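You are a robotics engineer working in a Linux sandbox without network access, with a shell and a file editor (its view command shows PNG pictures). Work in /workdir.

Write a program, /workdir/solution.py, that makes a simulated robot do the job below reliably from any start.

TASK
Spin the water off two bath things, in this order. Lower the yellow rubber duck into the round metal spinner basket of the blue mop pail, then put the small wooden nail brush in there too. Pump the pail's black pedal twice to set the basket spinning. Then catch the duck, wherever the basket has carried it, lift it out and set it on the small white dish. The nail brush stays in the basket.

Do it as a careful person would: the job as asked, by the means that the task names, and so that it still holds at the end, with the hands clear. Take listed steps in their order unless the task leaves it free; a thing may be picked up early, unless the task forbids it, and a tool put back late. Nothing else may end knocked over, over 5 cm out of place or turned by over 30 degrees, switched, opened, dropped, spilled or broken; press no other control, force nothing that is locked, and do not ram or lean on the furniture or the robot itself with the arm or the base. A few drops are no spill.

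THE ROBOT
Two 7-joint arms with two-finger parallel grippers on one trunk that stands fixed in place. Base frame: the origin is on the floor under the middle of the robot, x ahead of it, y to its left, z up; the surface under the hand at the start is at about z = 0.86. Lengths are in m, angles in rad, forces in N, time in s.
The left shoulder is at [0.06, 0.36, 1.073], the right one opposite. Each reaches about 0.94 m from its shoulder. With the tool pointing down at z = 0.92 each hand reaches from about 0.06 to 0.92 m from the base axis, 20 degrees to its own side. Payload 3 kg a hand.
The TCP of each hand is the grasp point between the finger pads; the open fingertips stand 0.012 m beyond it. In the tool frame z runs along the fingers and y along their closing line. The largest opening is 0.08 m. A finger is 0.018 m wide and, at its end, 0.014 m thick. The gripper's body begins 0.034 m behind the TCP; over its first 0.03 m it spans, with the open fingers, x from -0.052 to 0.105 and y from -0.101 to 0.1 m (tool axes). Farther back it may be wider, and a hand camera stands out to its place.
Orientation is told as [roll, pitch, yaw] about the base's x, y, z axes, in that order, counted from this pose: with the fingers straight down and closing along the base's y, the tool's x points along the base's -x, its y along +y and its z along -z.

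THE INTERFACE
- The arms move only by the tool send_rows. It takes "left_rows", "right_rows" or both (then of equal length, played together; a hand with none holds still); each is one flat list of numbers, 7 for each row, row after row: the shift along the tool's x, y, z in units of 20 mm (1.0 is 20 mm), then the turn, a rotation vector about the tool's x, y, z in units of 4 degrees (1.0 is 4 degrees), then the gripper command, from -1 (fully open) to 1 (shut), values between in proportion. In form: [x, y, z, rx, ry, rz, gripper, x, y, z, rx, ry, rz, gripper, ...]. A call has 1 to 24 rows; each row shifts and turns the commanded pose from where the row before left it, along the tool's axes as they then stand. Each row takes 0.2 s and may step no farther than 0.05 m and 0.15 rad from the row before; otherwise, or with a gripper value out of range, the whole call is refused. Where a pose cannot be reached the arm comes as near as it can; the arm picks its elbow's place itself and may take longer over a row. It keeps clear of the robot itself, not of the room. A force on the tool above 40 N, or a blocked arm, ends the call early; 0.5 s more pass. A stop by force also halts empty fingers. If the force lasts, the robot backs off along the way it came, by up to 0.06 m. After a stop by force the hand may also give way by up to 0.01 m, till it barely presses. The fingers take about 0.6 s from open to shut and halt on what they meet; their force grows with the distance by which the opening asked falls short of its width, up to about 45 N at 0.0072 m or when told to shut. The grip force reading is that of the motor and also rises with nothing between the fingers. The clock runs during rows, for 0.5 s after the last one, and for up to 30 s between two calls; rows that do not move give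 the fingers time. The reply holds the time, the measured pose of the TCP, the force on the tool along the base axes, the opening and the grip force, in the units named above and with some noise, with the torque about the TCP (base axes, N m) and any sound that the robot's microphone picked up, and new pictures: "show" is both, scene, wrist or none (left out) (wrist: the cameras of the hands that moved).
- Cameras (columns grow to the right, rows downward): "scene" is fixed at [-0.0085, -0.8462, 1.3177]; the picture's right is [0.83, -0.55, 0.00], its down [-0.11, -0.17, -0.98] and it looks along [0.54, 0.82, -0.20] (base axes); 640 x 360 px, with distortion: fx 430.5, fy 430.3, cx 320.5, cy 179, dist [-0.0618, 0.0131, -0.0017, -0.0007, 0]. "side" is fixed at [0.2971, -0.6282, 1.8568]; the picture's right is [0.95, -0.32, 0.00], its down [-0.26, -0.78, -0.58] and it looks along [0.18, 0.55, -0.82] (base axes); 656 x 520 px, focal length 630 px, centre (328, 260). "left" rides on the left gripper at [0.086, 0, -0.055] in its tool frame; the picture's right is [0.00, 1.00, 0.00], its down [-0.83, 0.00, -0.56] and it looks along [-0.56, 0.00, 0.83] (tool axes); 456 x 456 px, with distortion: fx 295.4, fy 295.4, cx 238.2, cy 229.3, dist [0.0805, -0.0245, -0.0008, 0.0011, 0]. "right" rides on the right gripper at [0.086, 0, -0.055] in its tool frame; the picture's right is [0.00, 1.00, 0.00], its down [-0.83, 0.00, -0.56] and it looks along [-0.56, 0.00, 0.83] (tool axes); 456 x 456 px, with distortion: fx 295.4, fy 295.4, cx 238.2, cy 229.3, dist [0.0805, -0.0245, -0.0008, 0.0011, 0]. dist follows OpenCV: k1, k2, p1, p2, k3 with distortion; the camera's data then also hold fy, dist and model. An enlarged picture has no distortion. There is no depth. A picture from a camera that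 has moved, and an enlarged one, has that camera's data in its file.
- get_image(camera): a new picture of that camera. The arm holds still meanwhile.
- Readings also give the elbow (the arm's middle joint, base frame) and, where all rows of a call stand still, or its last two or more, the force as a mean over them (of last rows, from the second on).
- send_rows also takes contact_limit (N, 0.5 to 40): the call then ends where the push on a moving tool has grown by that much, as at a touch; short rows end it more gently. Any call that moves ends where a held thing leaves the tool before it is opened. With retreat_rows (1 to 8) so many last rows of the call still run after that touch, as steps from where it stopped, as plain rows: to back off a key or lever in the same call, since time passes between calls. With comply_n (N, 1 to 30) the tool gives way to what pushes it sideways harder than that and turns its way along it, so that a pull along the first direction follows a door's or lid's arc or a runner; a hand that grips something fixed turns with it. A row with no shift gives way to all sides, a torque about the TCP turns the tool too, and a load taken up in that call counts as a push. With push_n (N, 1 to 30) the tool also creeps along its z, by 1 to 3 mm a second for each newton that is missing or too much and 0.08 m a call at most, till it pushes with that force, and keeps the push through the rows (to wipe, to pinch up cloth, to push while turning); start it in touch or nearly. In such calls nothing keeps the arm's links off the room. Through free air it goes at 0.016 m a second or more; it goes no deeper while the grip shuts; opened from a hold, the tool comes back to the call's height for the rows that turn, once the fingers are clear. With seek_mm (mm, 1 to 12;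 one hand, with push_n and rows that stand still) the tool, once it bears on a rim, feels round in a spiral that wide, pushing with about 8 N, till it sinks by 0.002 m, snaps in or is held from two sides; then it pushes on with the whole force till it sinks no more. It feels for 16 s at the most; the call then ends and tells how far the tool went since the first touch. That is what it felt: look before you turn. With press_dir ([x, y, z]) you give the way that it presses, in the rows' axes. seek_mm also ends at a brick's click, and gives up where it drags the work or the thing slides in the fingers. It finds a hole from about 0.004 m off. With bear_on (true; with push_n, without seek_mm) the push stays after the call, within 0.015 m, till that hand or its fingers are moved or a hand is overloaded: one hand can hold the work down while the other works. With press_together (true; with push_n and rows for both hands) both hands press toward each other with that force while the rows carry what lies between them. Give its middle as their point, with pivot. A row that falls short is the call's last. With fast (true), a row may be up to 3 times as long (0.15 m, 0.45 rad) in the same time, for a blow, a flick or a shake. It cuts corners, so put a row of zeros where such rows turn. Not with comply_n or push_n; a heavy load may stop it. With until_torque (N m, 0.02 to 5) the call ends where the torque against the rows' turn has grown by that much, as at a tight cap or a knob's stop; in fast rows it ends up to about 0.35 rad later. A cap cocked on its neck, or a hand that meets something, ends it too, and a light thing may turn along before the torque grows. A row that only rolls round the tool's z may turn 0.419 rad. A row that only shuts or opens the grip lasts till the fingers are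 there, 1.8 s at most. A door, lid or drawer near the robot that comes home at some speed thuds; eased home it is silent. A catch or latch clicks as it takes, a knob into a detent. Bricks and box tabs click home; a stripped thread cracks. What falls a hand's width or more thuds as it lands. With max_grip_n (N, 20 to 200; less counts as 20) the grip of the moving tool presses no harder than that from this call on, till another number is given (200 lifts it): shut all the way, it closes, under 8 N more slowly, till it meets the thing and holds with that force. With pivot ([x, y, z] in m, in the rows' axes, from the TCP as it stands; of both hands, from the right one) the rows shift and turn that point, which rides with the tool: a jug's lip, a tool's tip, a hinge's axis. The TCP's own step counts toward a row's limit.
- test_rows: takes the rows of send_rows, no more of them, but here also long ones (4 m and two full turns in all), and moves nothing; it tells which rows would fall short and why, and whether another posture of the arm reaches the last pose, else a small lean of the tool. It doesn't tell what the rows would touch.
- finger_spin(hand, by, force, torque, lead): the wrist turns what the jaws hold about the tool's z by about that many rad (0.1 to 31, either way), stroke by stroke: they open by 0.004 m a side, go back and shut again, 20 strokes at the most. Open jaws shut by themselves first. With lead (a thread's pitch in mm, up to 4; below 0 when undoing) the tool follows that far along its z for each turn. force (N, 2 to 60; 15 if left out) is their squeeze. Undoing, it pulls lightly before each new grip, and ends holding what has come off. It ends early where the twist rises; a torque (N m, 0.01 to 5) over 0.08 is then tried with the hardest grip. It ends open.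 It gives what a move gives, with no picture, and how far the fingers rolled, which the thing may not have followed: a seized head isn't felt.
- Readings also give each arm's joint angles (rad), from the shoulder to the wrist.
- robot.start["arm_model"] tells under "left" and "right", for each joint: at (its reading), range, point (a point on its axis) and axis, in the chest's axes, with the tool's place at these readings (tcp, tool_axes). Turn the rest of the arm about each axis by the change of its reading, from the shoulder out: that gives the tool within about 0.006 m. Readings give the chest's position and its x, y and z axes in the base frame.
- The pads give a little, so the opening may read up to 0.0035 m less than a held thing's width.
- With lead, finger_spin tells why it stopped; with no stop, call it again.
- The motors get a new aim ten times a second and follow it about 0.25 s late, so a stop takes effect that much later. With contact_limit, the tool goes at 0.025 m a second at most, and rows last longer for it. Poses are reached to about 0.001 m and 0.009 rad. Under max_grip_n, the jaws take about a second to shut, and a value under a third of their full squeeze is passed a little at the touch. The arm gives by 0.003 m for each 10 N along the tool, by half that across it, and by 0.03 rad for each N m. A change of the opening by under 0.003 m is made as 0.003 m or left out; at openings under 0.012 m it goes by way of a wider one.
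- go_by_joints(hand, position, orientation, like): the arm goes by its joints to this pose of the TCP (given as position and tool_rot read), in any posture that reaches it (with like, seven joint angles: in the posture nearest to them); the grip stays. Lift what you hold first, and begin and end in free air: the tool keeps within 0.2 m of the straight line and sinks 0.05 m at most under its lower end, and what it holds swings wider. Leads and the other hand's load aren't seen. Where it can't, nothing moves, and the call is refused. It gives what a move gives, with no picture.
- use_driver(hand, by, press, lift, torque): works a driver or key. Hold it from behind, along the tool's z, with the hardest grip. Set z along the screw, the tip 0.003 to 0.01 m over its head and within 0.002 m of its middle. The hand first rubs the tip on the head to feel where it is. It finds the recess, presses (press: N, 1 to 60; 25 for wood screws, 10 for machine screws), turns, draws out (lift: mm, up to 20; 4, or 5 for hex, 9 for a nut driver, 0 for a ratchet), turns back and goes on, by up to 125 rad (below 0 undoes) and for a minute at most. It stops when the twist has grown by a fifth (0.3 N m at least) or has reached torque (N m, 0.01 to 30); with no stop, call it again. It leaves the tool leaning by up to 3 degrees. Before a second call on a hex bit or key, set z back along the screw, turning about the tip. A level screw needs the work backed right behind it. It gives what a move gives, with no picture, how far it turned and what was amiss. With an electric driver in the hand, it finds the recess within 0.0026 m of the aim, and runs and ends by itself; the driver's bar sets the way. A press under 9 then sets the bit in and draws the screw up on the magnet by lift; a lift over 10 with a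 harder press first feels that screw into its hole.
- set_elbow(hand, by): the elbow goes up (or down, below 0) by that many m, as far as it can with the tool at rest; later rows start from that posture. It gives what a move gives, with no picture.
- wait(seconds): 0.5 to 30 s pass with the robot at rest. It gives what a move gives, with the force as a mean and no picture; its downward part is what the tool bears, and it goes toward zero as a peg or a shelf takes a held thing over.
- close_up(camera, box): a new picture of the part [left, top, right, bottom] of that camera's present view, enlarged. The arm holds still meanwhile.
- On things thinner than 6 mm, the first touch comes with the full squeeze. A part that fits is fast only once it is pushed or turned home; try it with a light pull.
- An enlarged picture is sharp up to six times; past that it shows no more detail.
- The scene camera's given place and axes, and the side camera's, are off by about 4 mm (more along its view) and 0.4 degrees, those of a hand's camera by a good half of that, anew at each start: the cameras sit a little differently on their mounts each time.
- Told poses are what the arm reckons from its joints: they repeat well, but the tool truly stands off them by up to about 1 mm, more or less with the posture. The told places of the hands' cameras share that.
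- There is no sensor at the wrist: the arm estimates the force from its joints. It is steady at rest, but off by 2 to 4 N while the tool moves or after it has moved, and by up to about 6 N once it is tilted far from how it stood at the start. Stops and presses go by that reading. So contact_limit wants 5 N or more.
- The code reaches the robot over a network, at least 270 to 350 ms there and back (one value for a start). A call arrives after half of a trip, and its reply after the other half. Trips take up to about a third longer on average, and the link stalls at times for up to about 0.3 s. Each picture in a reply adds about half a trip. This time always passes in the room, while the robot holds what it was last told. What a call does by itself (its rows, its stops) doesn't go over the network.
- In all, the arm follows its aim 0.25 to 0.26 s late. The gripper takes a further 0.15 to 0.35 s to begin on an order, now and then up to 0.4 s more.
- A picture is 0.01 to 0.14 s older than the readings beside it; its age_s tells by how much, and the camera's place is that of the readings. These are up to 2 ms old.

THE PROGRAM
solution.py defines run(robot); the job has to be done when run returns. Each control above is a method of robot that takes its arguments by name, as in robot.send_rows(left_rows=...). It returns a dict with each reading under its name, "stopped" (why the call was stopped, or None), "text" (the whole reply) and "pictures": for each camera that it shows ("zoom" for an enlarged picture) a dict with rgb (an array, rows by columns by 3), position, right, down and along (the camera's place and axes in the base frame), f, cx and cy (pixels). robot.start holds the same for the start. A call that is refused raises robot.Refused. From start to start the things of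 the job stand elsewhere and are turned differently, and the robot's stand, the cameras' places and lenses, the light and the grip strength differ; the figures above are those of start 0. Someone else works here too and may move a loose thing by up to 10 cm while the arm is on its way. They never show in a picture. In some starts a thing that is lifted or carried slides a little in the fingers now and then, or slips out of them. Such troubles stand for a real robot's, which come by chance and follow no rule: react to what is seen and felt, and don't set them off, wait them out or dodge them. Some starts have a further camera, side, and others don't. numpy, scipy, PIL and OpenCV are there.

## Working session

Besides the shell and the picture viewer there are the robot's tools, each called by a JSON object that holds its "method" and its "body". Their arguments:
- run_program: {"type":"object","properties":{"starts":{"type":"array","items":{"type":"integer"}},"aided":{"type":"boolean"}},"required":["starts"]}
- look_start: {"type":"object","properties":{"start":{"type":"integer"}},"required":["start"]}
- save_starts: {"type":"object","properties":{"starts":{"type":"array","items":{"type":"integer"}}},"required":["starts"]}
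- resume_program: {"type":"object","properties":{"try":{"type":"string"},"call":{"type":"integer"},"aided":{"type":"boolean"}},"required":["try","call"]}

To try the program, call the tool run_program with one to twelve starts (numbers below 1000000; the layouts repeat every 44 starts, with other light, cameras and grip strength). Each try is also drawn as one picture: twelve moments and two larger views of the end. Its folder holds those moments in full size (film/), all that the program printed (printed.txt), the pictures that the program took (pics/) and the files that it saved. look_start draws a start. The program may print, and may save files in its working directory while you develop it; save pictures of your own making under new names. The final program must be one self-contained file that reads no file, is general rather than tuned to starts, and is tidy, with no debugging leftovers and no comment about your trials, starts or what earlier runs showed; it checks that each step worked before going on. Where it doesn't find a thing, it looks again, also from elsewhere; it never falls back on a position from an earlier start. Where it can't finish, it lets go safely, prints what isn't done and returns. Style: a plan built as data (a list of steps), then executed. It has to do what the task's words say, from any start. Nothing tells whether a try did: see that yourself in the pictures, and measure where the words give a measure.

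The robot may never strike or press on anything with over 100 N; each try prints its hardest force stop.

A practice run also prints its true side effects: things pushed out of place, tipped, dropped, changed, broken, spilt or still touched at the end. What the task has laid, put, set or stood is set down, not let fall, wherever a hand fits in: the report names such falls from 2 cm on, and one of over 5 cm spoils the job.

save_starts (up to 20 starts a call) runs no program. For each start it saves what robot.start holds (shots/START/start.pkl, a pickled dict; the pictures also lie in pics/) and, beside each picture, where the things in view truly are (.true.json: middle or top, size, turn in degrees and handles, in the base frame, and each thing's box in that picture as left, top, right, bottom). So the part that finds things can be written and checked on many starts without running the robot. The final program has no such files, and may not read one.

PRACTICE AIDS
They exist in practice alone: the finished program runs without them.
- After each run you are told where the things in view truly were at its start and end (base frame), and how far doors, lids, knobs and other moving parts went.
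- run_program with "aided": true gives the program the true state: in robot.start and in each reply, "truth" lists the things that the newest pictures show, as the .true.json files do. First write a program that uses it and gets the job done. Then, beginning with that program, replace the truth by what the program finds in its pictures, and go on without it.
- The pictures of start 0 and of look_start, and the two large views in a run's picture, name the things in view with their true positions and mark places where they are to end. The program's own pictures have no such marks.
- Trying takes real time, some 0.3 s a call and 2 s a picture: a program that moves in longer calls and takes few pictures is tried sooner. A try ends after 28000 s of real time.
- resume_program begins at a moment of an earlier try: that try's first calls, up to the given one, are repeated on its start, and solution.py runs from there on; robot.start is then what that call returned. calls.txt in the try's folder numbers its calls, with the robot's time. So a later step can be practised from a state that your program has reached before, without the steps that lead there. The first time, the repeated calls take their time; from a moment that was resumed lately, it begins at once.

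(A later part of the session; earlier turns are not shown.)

{"method": "run_program", "body": {"starts": [293,300,305,310,315,320,326,331,339,346,357,366]}}

```text
start 293: the program ran to its end; ended at 465 s after 118 calls; force stops 0; side effects: none; picture: runs/055_start293/film.png
truly, at the start (base frame, m): rubber duck middle [0.442, 0.528, 0.898], turned -3.0 degrees; mop spinner basket top [0.622, 0.41, 0.978], turned 46.0 degrees; nail brush middle [0.213, 0.716, 0.877], turned 21.0 degrees; mop pail pedal middle [0.775, 0.257, 0.956], turned to -0.0 degrees (shut 0.0, open 42.0); tablet dish middle [0.12, 0.839, 0.867], turned 18.0 degrees; mop spinner basket middle [0.622, 0.41, 1.001], turned to 1.3 degrees (shut 0.0, open 360.0)
truly, at the end (base frame, m): rubber duck middle [0.12, 0.84, 0.902], turned 14.0 degrees; mop spinner basket top [0.622, 0.409, 0.978], turned -23.0 degrees; nail brush middle [0.648, 0.346, 0.995], turned -158.0 degrees; mop pail pedal middle [0.777, 0.257, 0.956], turned to -0.0 degrees (shut 0.0, open 42.0); tablet dish middle [0.12, 0.839, 0.867], turned 18.0 degrees; electric toothbrush middle [0.498, 0.81, 0.966], turned -45.0 degrees; wax disc middle [0.212, -0.749, 0.866], turned -45.0 degrees; electric toothbrush middle [0.548, 0.76, 0.966], turned -45.0 degrees; mop spinner basket middle [0.622, 0.409, 1.001], turned to 3531.5 degrees (shut 0.0, open 360.0); wax disc middle [0.166, -0.795, 0.866], turned -45.0 degrees
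truly, parts that move: mop pail pedal turns from 0 (shut) to 42 (open) degrees: -0 at the start, -0 to 38.9 on the way, -0 at the end; mop spinner basket turns from 0 (shut) to 360 (open) degrees: 1.3 at the start, 1 to 1536 on the way, 1536 at the end; brush washer switch slides from 0 (shut) to 14 (open) mm: 0 at the start, 0 to 0 on the way, 0 at the end; toothbrush button slides from 0 (shut) to 4 (open) mm: -0 at the start, -0 to -0 on the way, -0 at the end; nail polish drawer slides from 0 (shut) to 370 (open) mm: 0 at the start, 0 to 0 on the way, 0 at the end; steriliser start button slides from 0 (shut) to 4 (open) mm: -0 at the start, -0 to -0 on the way, -0 at the end; brush washer disc turns from 0 (shut) to 360 (open) degrees: -0 at the start, -0 to -0 on the way, -0 at the end; battery drawer slides from 0 (shut) to 370 (open) mm: 0 at the start, 0 to 0 on the way, 0 at the end
done: find the things
lower the duck into the basket: the duck is no longer where it was; trying again
done: lower the duck into the basket
done: put the brush into the basket
done: pump the pedal twice and let the basket spin
done: set the duck on the dish
done: leave the brush in the basket
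done: take the hands away

start 300: the program ran to its end; ended at 408 s after 105 calls; force stops 0; side effects: none; picture: runs/055_start300/film.png
truly, at the start (base frame, m): rubber duck middle [0.553, 0.311, 0.898], turned -138.0 degrees; mop spinner basket top [0.58, -0.15, 0.978], turned 1.0 degrees; nail brush middle [0.566, 0.065, 0.877], turned 7.0 degrees; mop pail pedal middle [0.58, -0.367, 0.956], turned to -0.0 degrees (shut 0.0, open 42.0); tablet dish middle [0.518, 0.163, 0.867], turned 98.0 degrees; mop spinner basket middle [0.58, -0.15, 1.001], turned to 1.3 degrees (shut 0.0, open 360.0); spin mop pail middle [0.58, -0.16, 0.98], turned 0.0 degrees; toothbrush button middle [0.758, 0.15, 0.945], slid to -0.0 (shut 0.0, open 0.004); toothbrush button middle [0.758, 0.22, 0.945], slid to -0.0 (shut 0.0, open 0.004); electric toothbrush middle [0.775, 0.15, 0.966], turned -90.0 degrees; electric toothbrush middle [0.775, 0.22, 0.966], turned -90.0 degrees; gel polish middle [0.77, -0.29, 0.895], turned -90.0 degrees
truly, at the end (base frame, m): rubber duck middle [0.518, 0.164, 0.902], turned -1.0 degrees; mop spinner basket top [0.579, -0.151, 0.978], turned -71.0 degrees; nail brush middle [0.58, -0.201, 0.995], turned -128.0 degrees; mop pail pedal middle [0.581, -0.367, 0.956], turned to -0.0 degrees (shut 0.0, open 42.0); tablet dish middle [0.518, 0.163, 0.867], turned 98.0 degrees
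truly, parts that move: mop pail pedal turns from 0 (shut) to 42 (open) degrees: -0 at the start, -0 to 41.4 on the way, -0 at the end; mop spinner basket turns from 0 (shut) to 360 (open) degrees: 1.3 at the start, -0.1 to 1508.3 on the way, 1508.3 at the end; toothbrush button slides from 0 (shut) to 4 (open) mm: -0 at the start, -0 to -0 on the way, -0 at the end; brush washer switch slides from 0 (shut) to 14 (open) mm: 0 at the start, 0 to 0 on the way, 0 at the end; mop spinner basket turns from 0 (shut) to 360 (open) degrees: 1.3 at the start, -0.1 to 1.3 on the way, -0.1 at the end; steriliser start button slides from 0 (shut) to 4 (open) mm: -0 at the start, -0 to -0 on the way, -0 at the end; nail polish drawer slides from 0 (shut) to 370 (open) mm: 0 at the start, 0 to 0 on the way, 0 at the end; battery drawer slides from 0 (shut) to 370 (open) mm: 0 at the start, 0 to 0 on the way, 0 at the end
done: find the things
lower the duck into the basket: the duck is no longer where it was; trying again
done: lower the duck into the basket
done: put the brush into the basket
done: pump the pedal twice and let the basket spin
done: set the duck on the dish
done: leave the brush in the basket
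done: take the hands away

start 305: the program ran to its end; ended at 399 s after 107 calls; force stops 0; side effects: none; picture: runs/055_start305/film.png
truly, at the start (base frame, m): rubber duck middle [0.699, 0.201, 0.898], turned 51.0 degrees; mop spinner basket top [0.68, -0.1, 0.978], turned 1.0 degrees; nail brush middle [0.597, 0.323, 0.877], turned -115.0 degrees; mop pail pedal middle [0.68, -0.317, 0.956], turned to -0.0 degrees (shut 0.0, open 42.0); tablet dish middle [0.736, 0.366, 0.867], turned 29.0 degrees; mop spinner basket middle [0.68, -0.1, 1.001], turned to 1.3 degrees (shut 0.0, open 360.0)
truly, at the end (base frame, m): rubber duck middle [0.735, 0.362, 0.902], turned 170.0 degrees; mop spinner basket top [0.68, -0.1, 0.978], turned 151.0 degrees; nail brush middle [0.636, -0.04, 0.995], turned 33.0 degrees; mop pail pedal middle [0.681, -0.317, 0.956], turned to -0.0 degrees (shut 0.0, open 42.0); tablet dish middle [0.736, 0.366, 0.867], turned 29.0 degrees
truly, parts that move: mop pail pedal turns from 0 (shut) to 42 (open) degrees: -0 at the start, -0 to 38.1 on the way, -0 at the end; mop spinner basket turns from 0 (shut) to 360 (open) degrees: 1.3 at the start, 1.3 to 3751.3 on the way, 3751.1 at the end; toothbrush button slides from 0 (shut) to 4 (open) mm: -0 at the start, -0 to -0 on the way, -0 at the end; brush washer switch slides from 0 (shut) to 14 (open) mm: 0 at the start, 0 to 0 on the way, 0 at the end; steriliser start button slides from 0 (shut) to 4 (open) mm: -0 at the start, -0 to -0 on the way, -0 at the end; steriliser lid turns from 0 (shut) to 100 (open) degrees: -0 at the start, -0 to -0 on the way, -0 at the end; nail polish drawer slides from 0 (shut) to 370 (open) mm: 0 at the start, 0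 to 0 on the way, 0 at the end; battery drawer slides from 0 (shut) to 370 (open) mm: 0 at the start, 0 to 0 on the way, 0 at the end
done: find the things
done: lower the duck into the basket
done: put the brush into the basket
done: pump the pedal twice and let the basket spin
done: set the duck on the dish
done: leave the brush in the basket
done: take the hands away

start 310: the program ran to its end; ended at 567 s after 151 calls; force stops 0; side effects: none; picture: runs/055_start310/film.png
truly, at the start (base frame, m): rubber duck middle [0.525, 0.139, 0.898], turned 89.0 degrees; mop spinner basket top [0.53, -0.1, 0.978], turned 1.0 degrees; nail brush middle [0.435, 0.103, 0.877], turned -94.0 degrees; mop pail pedal middle [0.53, -0.317, 0.956], turned to -0.0 degrees (shut 0.0, open 42.0); tablet dish middle [0.492, 0.354, 0.867], turned 80.0 degrees; mop spinner basket middle [0.53, -0.1, 1.001], turned to 1.3 degrees (shut 0.0, open 360.0); spin mop pail middle [0.53, -0.11, 0.98], turned 0.0 degrees; toothbrush button middle [0.708, 0.2, 0.945], slid to -0.0 (shut 0.0, open 0.004)
truly, at the end (base frame, m): rubber duck middle [0.492, 0.356, 0.902], turned 15.0 degrees; mop spinner basket top [0.53, -0.1, 0.978], turned -111.0 degrees; nail brush middle [0.515, -0.168, 0.995], turned 166.0 degrees; mop pail pedal middle [0.531, -0.317, 0.956], turned to -0.0 degrees (shut 0.0, open 42.0); tablet dish middle [0.492, 0.354, 0.867], turned 80.0 degrees; cleaning tablet middle [0.48, 0.64, 0.863], turned -90.0 degrees; cleaning tablet middle [0.48, 0.7, 0.863], turned -90.0 degrees; small jug middle [0.548, -0.743, 0.908], turned -150.0 degrees
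truly, parts that move: mop pail pedal turns from 0 (shut) to 42 (open) degrees: -0 at the start, -0 to 41.4 on the way, -0 at the end; mop spinner basket turns from 0 (shut) to 360 (open) degrees: 1.3 at the start, -2.1 to 4208.8 on the way, 4208.7 at the end; toothbrush button slides from 0 (shut) to 4 (open) mm: -0 at the start, -0 to -0 on the way, -0 at the end; brush washer switch slides from 0 (shut) to 14 (open) mm: 0 at the start, 0 to 0 on the way, 0 at the end; steriliser start button slides from 0 (shut) to 4 (open) mm: -0 at the start, -0 to -0 on the way, -0 at the end; ultrasonic start button slides from 0 (shut) to 4 (open) mm: -0 at the start, -0 to -0 on the way, -0 at the end; nail polish drawer slides from 0 (shut) to 370 (open) mm: 0 at the start, 0 to 0 on the way, 0 at the end; steriliser lid turns from 0 (shut) to 100 (open) degrees: -0 at the start, -0 to -0 on the way, -0 at the end
done: find the things
lower the duck into the basket: the duck slipped out of the fingers; trying again
lower the duck into the basket: the duck slipped out of the fingers; trying again
lower the duck into the basket: the duck slipped out of the fingers; trying again
lower the duck into the basket: the duck slipped out of the fingers; trying again
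done: lower the duck into the basket
done: put the brush into the basket
done: pump the pedal twice and let the basket spin
done: set the duck on the dish
done: leave the brush in the basket
done: take the hands away

start 315: the program ran to its end; ended at 435 s after 115 calls; force stops 0; side effects: none; picture: runs/055_start315/film.png
truly, at the start (base frame, m): rubber duck middle [0.541, 0.068, 0.898], turned 100.0 degrees; mop spinner basket top [0.48, -0.15, 0.978], turned 1.0 degrees; nail brush middle [0.393, 0.065, 0.877], turned -87.0 degrees; mop pail pedal middle [0.48, -0.367, 0.956], turned to -0.0 degrees (shut 0.0, open 42.0); tablet dish middle [0.531, 0.428, 0.867], turned 28.0 degrees; mop spinner basket middle [0.48, -0.15, 1.001], turned to 1.3 degrees (shut 0.0, open 360.0); spin mop pail middle [0.48, -0.16, 0.98], turned 0.0 degrees
truly, at the end (base frame, m): rubber duck middle [0.531, 0.429, 0.902], turned -150.0 degrees; mop spinner basket top [0.479, -0.151, 0.978], turned 159.0 degrees; nail brush middle [0.465, -0.148, 0.995], turned 58.0 degrees; mop pail pedal middle [0.481, -0.368, 0.956], turned to -0.0 degrees (shut 0.0, open 42.0); tablet dish middle [0.531, 0.428, 0.867], turned 28.0 degrees; cleaning tablet middle [0.43, 0.59, 0.863], turned -90.0 degrees; cleaning tablet middle [0.43, 0.65, 0.863], turned -90.0 degrees; small jug middle [0.498, -0.793, 0.908], turned -150.0 degrees; water jug middle [0.505, 0.82, 0.93], turned 180.0 degrees
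truly, parts that move: mop pail pedal turns from 0 (shut) to 42 (open) degrees: -0 at the start, -0 to 40.2 on the way, -0 at the end; mop spinner basket turns from 0 (shut) to 360 (open) degrees: 1.3 at the start, 0.2 to 1566.8 on the way, 1566.8 at the end; brush washer switch slides from 0 (shut) to 14 (open) mm: 0 at the start, 0 to 0 on the way, 0 at the end; toothbrush button slides from 0 (shut) to 4 (open) mm: -0 at the start, -0 to -0 on the way, -0 at the end; steriliser start button slides from 0 (shut) to 4 (open) mm: -0 at the start, -0 to -0 on the way, -0 at the end; steriliser lid turns from 0 (shut) to 100 (open) degrees: -0 at the start, -0 to -0 on the way, -0 at the end; charger contact bridge turns from 0 (shut) to 115 (open) degrees: 115 at the start, 115 to 115 on the way, 115 at the end; nail polish drawer slides from 0 (shut) to 370 (open) mm: 0 at the start, 0 to 0 on the way, 0 at the end
done: find the things
lower the duck into the basket: the duck slipped out of the fingers; trying again
done: lower the duck into the basket
done: put the brush into the basket
done: pump the pedal twice and let the basket spin
done: set the duck on the dish
done: leave the brush in the basket
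done: take the hands away

start 320: the program ran to its end; ended at 544 s after 141 calls; force stops 0; side effects: none; picture: runs/055_start320/film.png
truly, at the start (base frame, m): rubber duck middle [0.71, 0.228, 0.898], turned -38.0 degrees; mop spinner basket top [0.68, -0.05, 0.978], turned 1.0 degrees; nail brush middle [0.578, 0.377, 0.877], turned 108.0 degrees; mop pail pedal middle [0.68, -0.267, 0.956], turned to -0.0 degrees (shut 0.0, open 42.0); tablet dish middle [0.702, 0.411, 0.867], turned 127.0 degrees; mop spinner basket middle [0.68, -0.05, 1.001], turned to 1.3 degrees (shut 0.0, open 360.0)
truly, at the end (base frame, m): rubber duck middle [0.703, 0.409, 0.902], turned 119.0 degrees; mop spinner basket top [0.68, -0.05, 0.978], turned -47.0 degrees; nail brush middle [0.708, -0.089, 0.995], turned 133.0 degrees; mop pail pedal middle [0.681, -0.267, 0.956], turned to -0.0 degrees (shut 0.0, open 42.0); tablet dish middle [0.702, 0.411, 0.867], turned 127.0 degrees; foot file middle [0.23, -1.004, 1.088], turned 180.0 degrees
truly, parts that move: mop pail pedal turns from 0 (shut) to 42 (open) degrees: -0 at the start, -0 to 40.3 on the way, -0 at the end; mop spinner basket turns from 0 (shut) to 360 (open) degrees: 1.3 at the start, 0.5 to 3915.4 on the way, 3912.6 at the end; toothbrush button slides from 0 (shut) to 4 (open) mm: -0 at the start, -0 to -0 on the way, -0 at the end; brush washer switch slides from 0 (shut) to 14 (open) mm: 0 at the start, 0 to 0 on the way, 0 at the end; steriliser start button slides from 0 (shut) to 4 (open) mm: -0 at the start, -0 to -0 on the way, -0 at the end; steriliser lid turns from 0 (shut) to 100 (open) degrees: -0 at the start, -0 to -0 on the way, -0 at the end; charger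 contact bridge turns from 0 (shut) to 115 (open) degrees: 115 at the start, 115 to 115 on the way, 115 at the end; nail polish drawer slides from 0 (shut) to 370 (open) mm: 0 at the start, 0 to 0 on the way, 0 at the end
done: find the things
done: lower the duck into the basket
put the brush into the basket: the brush is no longer where it was; trying again
put the brush into the basket: the brush slipped out of the fingers; trying again
done: put the brush into the basket
done: pump the pedal twice and let the basket spin
done: set the duck on the dish
done: leave the brush in the basket
done: take the hands away

start 326: the program ran to its end; ended at 340 s after 88 calls; force stops 0; side effects: none; picture: runs/055_start326/film.png
truly, at the start (base frame, m): rubber duck middle [0.721, -0.418, 0.898], turned -73.0 degrees; mop spinner basket top [0.446, -0.587, 0.978], turned -44.0 degrees; nail brush middle [0.598, -0.372, 0.877], turned 160.0 degrees; mop pail pedal middle [0.292, -0.74, 0.956], turned to -0.0 degrees (shut 0.0, open 42.0); tablet dish middle [0.771, -0.216, 0.867], turned 43.0 degrees; mop spinner basket middle [0.446, -0.587, 1.001], turned to 1.3 degrees (shut 0.0, open 360.0); spin mop pail middle [0.439, -0.594, 0.98], turned -45.0 degrees
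truly, at the end (base frame, m): rubber duck middle [0.771, -0.215, 0.902], turned -105.0 degrees; mop spinner basket top [0.445, -0.587, 0.978], turned 130.0 degrees; nail brush middle [0.398, -0.572, 0.995], turned 170.0 degrees; mop pail pedal middle [0.292, -0.741, 0.956], turned to -0.0 degrees (shut 0.0, open 42.0); tablet dish middle [0.771, -0.216, 0.867], turned 43.0 degrees; mop spinner basket middle [0.445, -0.587, 1.001], turned to 3774.5 degrees (shut 0.0, open 360.0); spin mop pail middle [0.438, -0.594, 0.98], turned -45.0 degrees
truly, parts that move: mop pail pedal turns from 0 (shut) to 42 (open) degrees: -0 at the start, -0 to 39 on the way, -0 at the end; mop spinner basket turns from 0 (shut) to 360 (open) degrees: 1.3 at the start, 1.2 to 1508.5 on the way, 1508.5 at the end; toothbrush button slides from 0 (shut) to 4 (open) mm: -0 at the start, -0 to -0 on the way, -0 at the end; charger contact bridge turns from 0 (shut) to 115 (open) degrees: 115 at the start, 115 to 115 on the way, 115 at the end; steriliser start button slides from 0 (shut) to 4 (open) mm: -0 at the start, -0 to -0 on the way, -0 at the end; nail polish drawer slides from 0 (shut) to 370 (open) mm: 0 at the start, 0 to 0 on the way, 0 at the end; battery drawer slides from 0 (shut) to 370 (open) mm: 0 at the start, 0 to 0 on the way, 0 at the end; brush washer disc turns from 0 (shut) to 360 (open) degrees: -0 at the start, -0 to -0 on the way, -0 at the end
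done: find the things
done: lower the duck into the basket
done: put the brush into the basket
done: pump the pedal twice and let the basket spin
done: set the duck on the dish
done: leave the brush in the basket
done: take the hands away

start 331: the program ran to its end; ended at 598 s after 158 calls; force stops 0; side effects: none; picture: runs/055_start331/film.png
truly, at the start (base frame, m): rubber duck middle [0.883, 0.268, 0.898], turned -53.0 degrees; mop spinner basket top [0.78, -0.05, 0.978], turned 1.0 degrees; nail brush middle [0.712, 0.179, 0.877], turned 159.0 degrees; mop pail pedal middle [0.78, -0.267, 0.956], turned to -0.0 degrees (shut 0.0, open 42.0); tablet dish middle [0.708, 0.364, 0.867], turned 107.0 degrees
truly, at the end (base frame, m): rubber duck middle [0.706, 0.369, 0.902], turned -121.0 degrees; mop spinner basket top [0.779, -0.051, 0.978], turned -121.0 degrees; nail brush middle [0.725, -0.01, 0.995], turned 55.0 degrees; mop pail pedal middle [0.782, -0.267, 0.956], turned to -0.0 degrees (shut 0.0, open 42.0); tablet dish middle [0.708, 0.364, 0.867], turned 107.0 degrees; foot file middle [0.33, -1.004, 1.088], turned 180.0 degrees
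truly, parts that move: mop pail pedal turns from 0 (shut) to 42 (open) degrees: -0 at the start, -0 to 40.5 on the way, -0 at the end; mop spinner basket turns from 0 (shut) to 360 (open) degrees: 1.3 at the start, 1.3 to 1889.2 on the way, 1889.2 at the end; toothbrush button slides from 0 (shut) to 4 (open) mm: -0 at the start, -0 to -0 on the way, -0 at the end; steriliser start button slides from 0 (shut) to 4 (open) mm: -0 at the start, -0 to -0 on the way, -0 at the end; charger contact bridge turns from 0 (shut) to 115 (open) degrees: 115 at the start, 115 to 115 on the way, 115 at the end; nail polish drawer slides from 0 (shut) to 370 (open) mm: 0 at the start, 0 to 0 on the way, 0 at the end; steriliser lid turns from 0 (shut) to 100 (open) degrees: -0 at the start, -0 to -0 on the way, -0 at the end; brush washer switch slides from 0 (shut) to 14 (open) mm: 0 at the start, 0 to 0 on the way, 0 at the end
done: find the things
done: lower the duck into the basket
done: put the brush into the basket
done: pump the pedal twice and let the basket spin
set the duck on the dish: the duck slipped out of the fingers; trying again
done: set the duck on the dish
done: leave the brush in the basket
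done: take the hands away

start 339: the program ran to its end; ended at 477 s after 124 calls; force stops 0; side effects: none; picture: runs/055_start339/film.png
truly, at the start (base frame, m): rubber duck middle [0.803, 0.165, 0.898], turned -23.0 degrees; mop spinner basket top [0.73, -0.1, 0.978], turned 1.0 degrees; nail brush middle [0.673, 0.138, 0.877], turned 4.0 degrees; mop pail pedal middle [0.73, -0.317, 0.956], turned to -0.0 degrees (shut 0.0, open 42.0); tablet dish middle [0.748, 0.489, 0.867], turned 35.0 degrees; mop spinner basket middle [0.73, -0.1, 1.001], turned to 1.3 degrees (shut 0.0, open 360.0)
truly, at the end (base frame, m): rubber duck middle [0.748, 0.49, 0.902], turned -76.0 degrees; mop spinner basket top [0.73, -0.1, 0.978], turned -44.0 degrees; nail brush middle [0.693, -0.161, 0.995], turned -33.0 degrees; mop pail pedal middle [0.731, -0.317, 0.956], turned to -0.0 degrees (shut 0.0, open 42.0); tablet dish middle [0.748, 0.489, 0.867], turned 35.0 degrees
truly, parts that move: mop pail pedal turns from 0 (shut) to 42 (open) degrees: -0 at the start, -0 to 39.8 on the way, -0 at the end; mop spinner basket turns from 0 (shut) to 360 (open) degrees: 1.3 at the start, 0.1 to 3915.3 on the way, 3915.3 at the end; brush washer switch slides from 0 (shut) to 14 (open) mm: 0 at the start, 0 to 0 on the way, 0 at the end; toothbrush button slides from 0 (shut) to 4 (open) mm: -0 at the start, -0 to -0 on the way, -0 at the end; steriliser start button slides from 0 (shut) to 4 (open) mm: -0 at the start, -0 to -0 on the way, -0 at the end; ultrasonic start button slides from 0 (shut) to 4 (open) mm: -0 at the start, -0 to -0 on the way, -0 at the end; charger contact bridge turns from 0 (shut) to 115 (open) degrees: 115 at the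 start, 115 to 115 on the way, 115 at the end; brush washer disc turns from 0 (shut) to 360 (open) degrees: -0 at the start, -0 to -0 on the way, -0 at the end
done: find the things
done: lower the duck into the basket
done: put the brush into the basket
done: pump the pedal twice and let the basket spin
done: set the duck on the dish
done: leave the brush in the basket
done: take the hands away

start 346: the program ran to its end; ended at 391 s after 102 calls; force stops 0; side effects: none; picture: runs/055_start346/film.png
truly, at the start (base frame, m): rubber duck middle [0.545, 0.128, 0.898], turned 90.0 degrees; mop spinner basket top [0.48, -0.15, 0.978], turned 1.0 degrees; nail brush middle [0.424, 0.169, 0.877], turned 53.0 degrees; mop pail pedal middle [0.48, -0.367, 0.956], turned to -0.0 degrees (shut 0.0, open 42.0); tablet dish middle [0.47, 0.428, 0.867], turned 20.0 degrees; mop spinner basket middle [0.48, -0.15, 1.001], turned to 1.3 degrees (shut 0.0, open 360.0); toothbrush button middle [0.658, 0.22, 0.945], slid to -0.0 (shut 0.0, open 0.004); toothbrush button middle [0.658, 0.15, 0.945], slid to -0.0 (shut 0.0, open 0.004); electric toothbrush middle [0.675, 0.22, 0.966], turned -90.0 degrees; spin mop pail middle [0.48, -0.16, 0.98], turned 0.0 degrees; electric toothbrush middle [0.675, 0.15, 0.966], turned -90.0 degrees; steriliser start button middle [0.766, 0.325, 0.923], slid to -0.0 (shut 0.0, open 0.004); retainer cup middle [0.67, 0.33, 0.888], turned -90.0 degrees
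truly, at the end (base frame, m): rubber duck middle [0.471, 0.428, 0.902], turned 47.0 degrees; mop spinner basket top [0.479, -0.15, 0.978], turned -93.0 degrees; nail brush middle [0.478, -0.204, 0.995], turned -104.0 degrees; mop pail pedal middle [0.481, -0.367, 0.956], turned to -0.0 degrees (shut 0.0, open 42.0); tablet dish middle [0.47, 0.428, 0.867], turned 20.0 degrees; cleaning tablet middle [0.43, 0.59, 0.863], turned -90.0 degrees; cleaning tablet middle [0.43, 0.65, 0.863], turned -90.0 degrees; small jug middle [0.498, -0.793, 0.908], turned -150.0 degrees; water jug middle [0.505, 0.82, 0.93], turned 180.0 degrees
truly, parts that move: mop pail pedal turns from 0 (shut) to 42 (open) degrees: -0 at the start, -0 to 40.1 on the way, -0 at the end; mop spinner basket turns from 0 (shut) to 360 (open) degrees: 1.3 at the start, 1.1 to 1515.8 on the way, 1515.8 at the end; toothbrush button slides from 0 (shut) to 4 (open) mm: -0 at the start, -0 to -0 on the way, -0 at the end; steriliser start button slides from 0 (shut) to 4 (open) mm: -0 at the start, -0 to -0 on the way, -0 at the end; brush washer switch slides from 0 (shut) to 14 (open) mm: 0 at the start, 0 to 0 on the way, 0 at the end; charger contact bridge turns from 0 (shut) to 115 (open) degrees: 115 at the start, 115 to 115 on the way, 115 at the end; nail polish drawer slides from 0 (shut) to 370 (open) mm: 0 at the start, 0 to 0 on the way, 0 at the end; battery drawer slides from 0 (shut) to 370 (open) mm: 0 at the start, 0 to 0 on the way, 0 at the end
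done: find the things
done: lower the duck into the basket
done: put the brush into the basket
done: pump the pedal twice and let the basket spin
done: set the duck on the dish
done: leave the brush in the basket
done: take the hands away

start 357: the program ran to its end; ended at 419 s after 111 calls; force stops 0; side effects: none; picture: runs/055_start357/film.png
truly, at the start (base frame, m): rubber duck middle [0.818, 0.155, 0.898], turned 167.0 degrees; mop spinner basket top [0.73, -0.1, 0.978], turned 1.0 degrees; nail brush middle [0.639, 0.338, 0.877], turned -160.0 degrees; mop pail pedal middle [0.73, -0.317, 0.956], turned to -0.0 degrees (shut 0.0, open 42.0); tablet dish middle [0.731, 0.521, 0.867], turned 162.0 degrees
truly, at the end (base frame, m): rubber duck middle [0.733, 0.518, 0.902], turned -137.0 degrees; mop spinner basket top [0.73, -0.1, 0.978], turned 64.0 degrees; nail brush middle [0.665, -0.075, 0.995], turned -112.0 degrees; mop pail pedal middle [0.73, -0.317, 0.956], turned to -0.0 degrees (shut 0.0, open 42.0); tablet dish middle [0.731, 0.521, 0.867], turned 162.0 degrees; rings box drawer middle [0.33, -0.997, 1.451], slid to 0.0 (shut 0.0, open 0.125)
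truly, parts that move: mop pail pedal turns from 0 (shut) to 42 (open) degrees: -0 at the start, -0 to 38.8 on the way, -0 at the end; rings box drawer slides from 0 (shut) to 125 (open) mm: 0 at the start, 0 to 0 on the way, 0 at the end; mop spinner basket turns from 0 (shut) to 360 (open) degrees: 1.3 at the start, 1.2 to 4023.7 on the way, 4023.7 at the end; toothbrush button slides from 0 (shut) to 4 (open) mm: -0 at the start, -0 to -0 on the way, -0 at the end; brush washer switch slides from 0 (shut) to 14 (open) mm: 0 at the start, 0 to 0 on the way, 0 at the end; steriliser start button slides from 0 (shut) to 4 (open) mm: -0 at the start, -0 to -0 on the way, -0 at the end; ultrasonic start button slides from 0 (shut) to 4 (open) mm: -0 at the start, -0 to -0 on the way, -0 at the end; charger contact bridge turns from 0 (shut) to 115 (open) degrees: 115 at the start, 115 to 115 on the way, 115 at the end
done: find the things
done: lower the duck into the basket
done: put the brush into the basket
done: pump the pedal twice and let the basket spin
done: set the duck on the dish
done: leave the brush in the basket
done: take the hands away

start 366: the program ran to its end; ended at 537 s after 134 calls; force stops 0; side effects: none; picture: runs/055_start366/film.png
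truly, at the start (base frame, m): rubber duck middle [0.542, 0.062, 0.898], turned 96.0 degrees; mop spinner basket top [0.48, -0.15, 0.978], turned 1.0 degrees; nail brush middle [0.375, 0.119, 0.877], turned -76.0 degrees; mop pail pedal middle [0.48, -0.367, 0.956], turned to -0.0 degrees (shut 0.0, open 42.0); tablet dish middle [0.414, 0.369, 0.867], turned -10.0 degrees; mop spinner basket middle [0.48, -0.15, 1.001], turned to 1.3 degrees (shut 0.0, open 360.0); nail polish middle [1.005, -0.312, 1.305], turned -101.0 degrees; nail polish middle [1.005, -0.374, 1.305], turned -81.0 degrees; nail polish middle [1.005, -0.251, 1.305], turned -87.0 degrees; nail polish middle [1.005, -0.433, 1.305], turned -92.0 degrees; lipstick middle [1.003, -0.182, 1.305], turned -96.0 degrees
truly, at the end (base frame, m): rubber duck middle [0.413, 0.368, 0.902], turned 45.0 degrees; mop spinner basket top [0.48, -0.15, 0.978], turned -116.0 degrees; nail brush middle [0.529, -0.207, 0.995], turned 40.0 degrees; mop pail pedal middle [0.48, -0.367, 0.956], turned to -0.0 degrees (shut 0.0, open 42.0); tablet dish middle [0.414, 0.369, 0.867], turned -10.0 degrees; cleaning tablet middle [0.43, 0.59, 0.863], turned -90.0 degrees; cleaning tablet middle [0.43, 0.65, 0.863], turned -90.0 degrees; small jug middle [0.498, -0.793, 0.908], turned -150.0 degrees; water jug middle [0.505, 0.82, 0.93], turned 180.0 degrees
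truly, parts that move: mop pail pedal turns from 0 (shut) to 42 (open) degrees: -0 at the start, -0 to 41.5 on the way, -0 at the end; mop spinner basket turns from 0 (shut) to 360 (open) degrees: 1.3 at the start, 1.2 to 3843.9 on the way, 3843.9 at the end; brush washer switch slides from 0 (shut) to 14 (open) mm: 0 at the start, 0 to 0 on the way, 0 at the end; toothbrush button slides from 0 (shut) to 4 (open) mm: -0 at the start, -0 to -0 on the way, -0 at the end; steriliser start button slides from 0 (shut) to 4 (open) mm: -0 at the start, -0 to -0 on the way, -0 at the end; charger contact bridge turns from 0 (shut) to 115 (open) degrees: 115 at the start, 115 to 115 on the way, 115 at the end; nail polish drawer slides from 0 (shut) to 370 (open) mm: 0 at the start, 0 to 0 on the way, 0 at the end; battery drawer slides from 0 (shut) to 370 (open) mm: 0 at the start, 0 to 0 on the way, 0 at the end
done: find the things
done: lower the duck into the basket
done: put the brush into the basket
done: pump the pedal twice and let the basket spin
set the duck on the dish: the duck slipped out of the fingers; trying again
set the duck on the dish: the duck is no longer where it was; trying again
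set the duck on the dish: stopped in row 6 (right hand): the held thing left the tool; the commanded pose is now the measured one; trying again
done: set the duck on the dish
done: leave the brush in the basket
done: take the hands away
```

```bash
cd /workdir; ls runs/055_start310; head -c 1500 runs/055_start310/calls.txt; echo; echo ...; grep -c . runs/055_start*/calls.txt; grep -n -i "thud\|stopped\|fell\|sound" runs/055_start*/calls.txt | cut -c1-260 | head -60
```

```text
calls.txt
film
film.png
pics
printed.txt
solution.py
1 4.3 s send_rows
2 5.5 s set_elbow
3 8.6 s send_rows
4 12.9 s send_rows
5 17.4 s send_rows
6 23.5 s send_rows
7 24.5 s send_rows
8 26.2 s set_elbow
9 31.4 s send_rows
10 37.6 s send_rows
11 42.5 s send_rows
12 48.3 s send_rows
13 52.9 s send_rows
14 61.4 s send_rows
15 66.8 s send_rows
16 83.1 s send_rows
17 85.1 s send_rows
18 86.6 s set_elbow
19 88.8 s send_rows
20 93.4 s send_rows
21 97.5 s send_rows
22 98.6 s set_elbow
23 107.8 s send_rows
24 111.9 s send_rows
25 115.7 s send_rows
26 117.7 s send_rows
27 119.7 s send_rows
28 122.1 s send_rows
29 124.6 s send_rows
30 126.7 s send_rows
31 131.4 s send_rows
32 134.9 s send_rows
33 140.0 s send_rows
34 149.2 s send_rows
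35 150.3 s set_elbow
36 159.4 s send_rows
37 163.5 s send_rows
38 167.3 s send_rows
39 169.3 s send_rows
40 172.4 s send_rows
41 177.0 s send_rows
42 179.7 s send_rows
43 181.9 s send_rows
44 184.5 s send_rows
45 189.8 s send_rows
46 197.3 s send_rows
47 198.5 s set_elbow
48 207.6 s send_rows
49 211.7 s send_rows
50 215.5 s send_rows
51 217.8 s send_rows
52 220.4 s send_rows
53 222.0 s send_rows
54 224.8 s send_rows
55 226.4 s send_rows
56 229.0 s send_rows
57 234.5 s send_rows
58 241.6 s send_rows
59 242.8 s set_elbow
60 251.9 s send_rows
61 256.0 s send_rows
62 259.9 s send_rows
63 262.1 s send_rows
64 264.4 s send_rows
65 266.8 s send_rows
66 269.0 s send_rows
67 274.7 s send_rows
68 275.9 s send_rows
69 281.2 s send_rows
70 287.9 s send_rows
71 289.1 s set_elbow
72 298.2 s send_rows
73 302.3 s send_rows
7
...
runs/055_start293/calls.txt:118
runs/055_start300/calls.txt:105
runs/055_start305/calls.txt:107
runs/055_start310/calls.txt:151
runs/055_start315/calls.txt:115
runs/055_start320/calls.txt:141
runs/055_start326/calls.txt:88
runs/055_start331/calls.txt:158
runs/055_start339/calls.txt:124
runs/055_start346/calls.txt:102
runs/055_start357/calls.txt:111
runs/055_start366/calls.txt:134
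```

View /workdir/runs/055_start310/film.png

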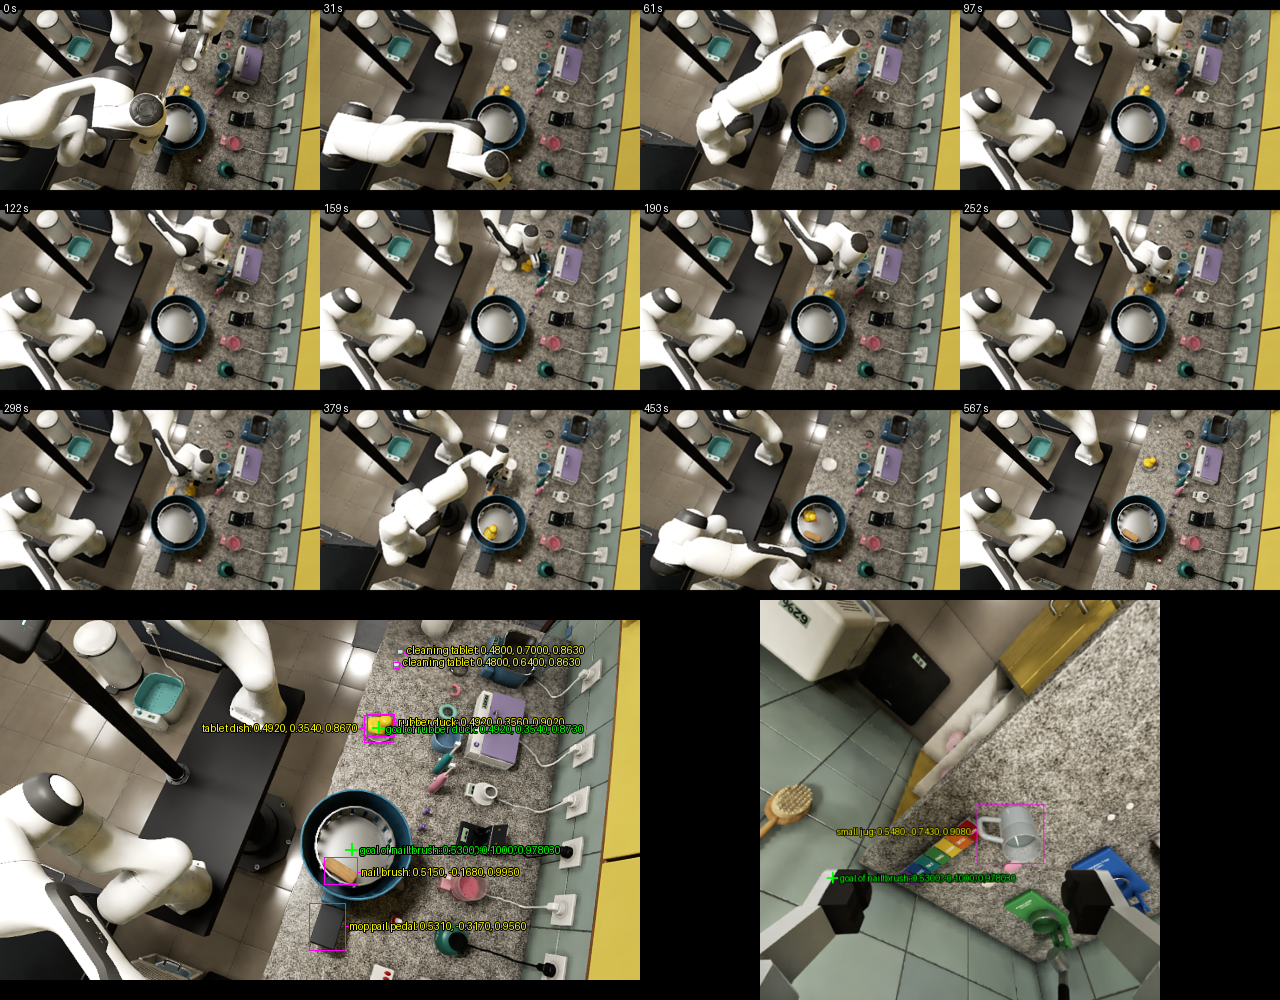

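View /workdir/runs/055_start366/film.png

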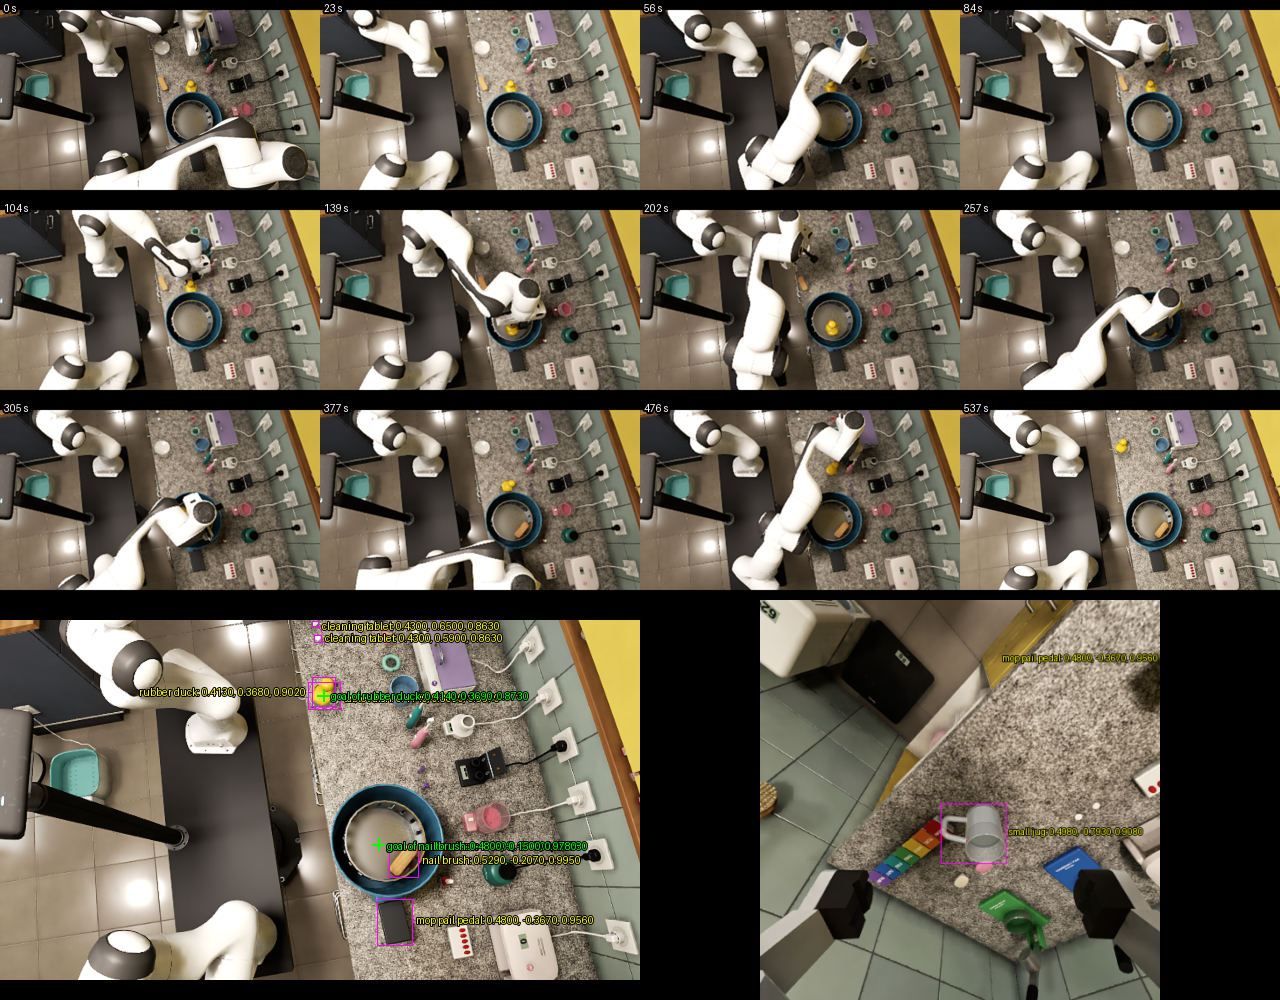

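```bash
cd /workdir && ls runs/055_start310/pics | grep png | tr '\n' ' '; cat pics.py; cat dbg.py | head -80
```

```text
000_left.png 000_right.png 000_scene.png 000_side.png 004_left.png 005_left.png 007_left.png 012_right.png 014_right.png 016_right.png 017_right.png 019_right.png 020_right.png 022_right.png 028_left.png 030_left.png 034_left.png 036_left.png 039_left.png 041_left.png 044_left.png 045_left.png 047_left.png 048_left.png 053_left.png 055_left.png 057_left.png 064_left.png 065_left.png 069_left.png 071_left.png 073_left.png 076_left.png 079_left.png 080_left.png 084_left.png 086_left.png 088_left.png 094_left.png 095_left.png 099_left.png 101_left.png 103_left.png 105_left.png 109_left.png 115_left.png 116_left.png 117_left.png 118_left.png 126_right.png 128_right.png 130_right.png 132_right.png 136_right.png 141_right.png 142_right.png 143_right.png 145_right.png 148_right.png 156_right.png 157_right.png 158_right.png 159_right.png 160_right.png 168_left.png 172_left.png 175_left.png 178_left.png 184_left.png 185_left.png 186_left.png 187_left.png """pics.py run x y z r : sheet of the pictures taken near a camera position, or pics.py run n1 n2..."""
import sys,json,glob,cv2,numpy as np
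r='runs/'+sys.argv[1]+'/pics/'
fs=sorted(glob.glob(r+'*.png'))
if len(sys.argv)==2:
    print(' '.join('%s%s(%.2f %.2f %.2f)'%(f[-12:].split('/')[-1].lstrip('s/')[:3] if 0 else f.split('/')[-1][:3],f.split('/')[-1][4],*json.load(open(f[:-4]+'.json'))['position']) for f in fs));sys.exit()
ims=[]
for n in sys.argv[2:]:
    f=glob.glob(r+'%03d_*.png'%int(n))[0];im=cv2.resize(cv2.imread(f),(456,456));cv2.putText(im,str(n),(5,25),0,0.9,(0,0,255),2);ims.append(im)
while len(ims)%3:ims.append(ims[0]*0)
cv2.imwrite('view/a.png',np.vstack([np.hstack(ims[i:i+3]) for i in range(0,len(ims),3)]))


# ======== debug tail
import time as _time, functools as _ft
_T={'t':0.0,'truth':{},'calls':0}
_NAMES={'duck':('rubber duck','yaw'),'brush':('nail brush','yaw'),'dish':('tablet dish','yaw'),'pail':('mop spinner basket','top'),'pedal':('mop pail pedal','pivot'),'spin':('mop spinner basket','now')}
_print=print
def _log(*a):
    with open('log.txt','a') as f:_print(*a,file=f)
def print(*a):
    _log(*a)
    if not a[0].startswith('done'):_print(*[x[:70] for x in a])
def _p(*a): _log('%6.1f #%d'%(_T['t'],_T['calls']),*a)
def _take(rep):
    if 't' in rep:_T['t']=rep['t']
    tr=rep.get('truth')
    if tr:
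        tr=tr['things'] if isinstance(tr,dict) else tr
        for k,(n,f) in _NAMES.items():
            for x in tr:
                if x['name']==n and f in x:_T['truth'][k]=x
def _err(shape,pose):
    if pose is None:return 'none'
    name=[k for k,v in SHAPES.items() if v is shape][0]
    o=origin(pose);yaw=np.degrees(bearing(axis(pose,0)))
    s='%s (%.3f %.3f %.3f) yaw %.0f up %.2f'%(name,*o,yaw,pose[2,2])
    x=_T['truth'].get(name)
    if x:
        if name=='pedal':s+=' ERR yaw %.1f'%np.degrees(wrap(np.radians(yaw)-bearing(np.array(x['axis']))+np.pi/2))
        else:
            c=np.array(x['top' if name=='pail' else 'centre'])
            me=placed(pose,np.array([[0,0,0.0375 if name=='duck' else 0]]))[0]
            s+=' ERR %.1f %.1f'%tuple((me-c)[:2]*1e3)
            if name in GRIPS:
                m=360 if name=='duck' else 180
                s+=' %.1f yaw %.0f tilt %s'%((me-c)[2]*1e3,(yaw-x['yaw']+m/2)%m-m/2,x['tilt'])
    return s
def _wrap(cls,name,after):
    f=getattr(cls,name)
    @_ft.wraps(f)
    def g(self,*a,**k):
        t0=_time.process_time();r=f(self,*a,**k);after(self,a,k,r,_time.process_time()-t0);return r
    setattr(cls,name,g)
def _desc(c):
    if c is None or c.arm is None:return 'None'
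    a=c.arm
    return '%s c%.1f (%.3f %.3f %.3f) head %.0f lean %.2f span %.2f tw %.1f op %.3f'%(a.side,c.cost,*origin(c.tool),np.degrees(bearing(-axis(c.tool,0))),np.arccos(min(1,-c.tool[2,2])),a.span(c.tool),a.twist(c.tool),c.opening)
_wrap(Scene,'search',lambda s,a,k,r,dt:_p(' search %.2f'%r.score,_err(SHAPES[a[0]],r.pose),'%d views %.1fs'%(len(a[1]),dt)))
_wrap(Scene,'track',lambda s,a,k,r,dt:_p(' track %.2f'%r.score,_err(SHAPES[a[0]],r.pose)))
_wrap(Scene,'track_in_hand',lambda s,a,k,r,dt:_p(' in hand %.2f'%r.score,_err(SHAPES[a[0]],r.pose),'held',origin(np.linalg.inv(a[1])@r.pose).round(4)))
_wrap(Scene,'search_pedal',lambda s,a,k,r,dt:_p(' pedal %.2f'%r.score,_err(PEDAL,r.pose)))
_wrap(Scene,'note',lambda s,a,k,r,dt:_p('NOTE',_err(SHAPES[a[0]],a[1]),'score %.2f'%s.contrast(SHAPES[a[0]],a[1],[v for _,v in _T['job'].fresh[-2:]])[0],'edge %.0f %.3f'%(np.degrees(bearing(s.counter.inward)),s.counter.depth(s.spot('pail')))))
_wrap(Planner,'outlook',lambda s,a,k,r,dt:_p(' look',a[0].round(2),_desc(r)))
_wrap(Planner,'next_move',lambda s,a,k,r,dt:_p('MOVE',a,_desc(r[0]),'aside',r[1] and r[1].side,'held',origin(r[0].held).round(3),'%.1fs'%dt))
_wrap(Planner,'pedal_press',lambda s,a,k,r,dt:_p('PRESS',_desc(r)))
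_wrap(Job,'choose_setting',lambda s,a,k,r,dt:_p(' setting',_desc(r),'aside',s.onward and s.onward.side,'thing',(origin(r.thing)-s.scene.spot(a[0])).round(3)))
def _legs(s,a,k,r,dt):
    _p(' haul',' '.join('%d:d%.2f,r%.2f,z%.2f'%(len(l),s.scene.counter.depth(origin(l[-1])),apart(origin(l[-1]),s.scene.spot('pail')),origin(l[-1])[2]) for l in r),'%.1fs'%dt)
_wrap(Planner,'haul',_legs)
_wrap(Job,'lower',lambda s,a,k,r,dt:_p(' lower to %.3f left %.4f'%(a[1],origin(s.arm.pose)[2]-origin(a[0])[2]-a[1])))
_wrap(Planner,'transfer',lambda s,a,k,r,dt:_p('  transfer',a[:2],[x.side for x in a[2:]],'%.1f'%r[0],_desc(r[1]),'>',_desc(r[2])))
_wrap(Camera,'calibrate',lambda s,a,k,r,dt:_p('  mount',(origin(s.mount)*1e3).round(1),(Rotation.from_matrix(s.mount[:3,:3]).as_rotvec()*1e3).round(1),len(s.matches),sum(len(m[1]) for m in s.matches),'%.1fs'%dt) if s.matches else 0)
_wrap(Arm,'set_fingers',lambda s,a,k,r,dt:_p(' fingers',a,s.width,s.reply[s.side+'_grip_force']))
class _Robot:
    def __init__(s,r):s._r=r;s.start=r.start;s.Refused=r.Refused;_take(r.start)
    def __getattr__(s,n):
        f=getattr(s._r,n)
        def g(**k):
            _T['calls']+=1;r=f(**k);_take(r)
            if r.get('stopped'):_p('  STOP',r['stopped'][:110])
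            for l in r['text'].split('\n'):
                if l and not l.startswith(('taken','stops so','t:','left_','right_','chest','left joints allow','right joints allow','stopped')):_p('  TEXT',l[:200])
            return r
        return g
_follow=Arm.follow
def _f(self,poses,**k):
    r=_follow(self,poses,**k)
    if len(poses):
        e=np.linalg.inv(poses[-1])@self.pose;a=Rotation.from_matrix(e[:3,:3]).magnitude()
        if length(origin(e))>0.003 or a>0.02:_p('  off',self.side,((origin(self.pose)-origin(poses[-1]))*1e3).round(1),'%.3f'%a,'span %.3f tw %.2f'%(self.span(poses[-1]),self.twist(poses[-1])),self.reply[self.side+'_joint angles'],self.reply[self.side+'_contact_force'])
```

```bash
cd /workdir && python3 pics.py 055_start310 | tr ')' '\n' | sed -n 14,48p | tr '\n' ' '; python3 pics.py 055_start310 30 34 36 45 47 48 57 64 65 73 76 79
```

```text
 022r(0.50 0.04 1.25  028l(0.42 0.54 1.25  030l(0.46 0.69 1.25  034l(0.53 0.26 1.03  036l(0.53 0.25 0.96  039l(0.53 0.25 0.98  041l(0.56 0.26 1.22  044l(0.59 0.25 1.25  045l(0.46 0.17 1.25  047l(0.51 0.35 1.25  048l(0.59 0.47 1.25  053l(0.53 0.34 1.01  055l(0.53 0.34 0.94  057l(0.53 0.34 0.97  064l(0.51 0.02 1.25  065l(0.46 0.15 1.25  069l(0.58 0.24 1.01  071l(0.58 0.24 0.94  073l(0.58 0.24 0.97  076l(0.52 0.22 1.10  079l(0.59 0.21 1.25  080l(0.64 0.16 1.25  084l(0.55 0.29 1.04  086l(0.55 0.28 0.97  088l(0.55 0.29 1.00  094l(0.54 0.02 1.25  095l(0.46 0.20 1.25  099l(0.54 0.28 1.04  101l(0.54 0.27 0.97  103l(0.54 0.27 1.00  105l(0.55 -0.04 1.24  109l(0.54 -0.05 1.11  115l(0.55 -0.03 1.25  116l(0.60 -0.12 1.25  117l(0.54 0.10 1.25 
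```

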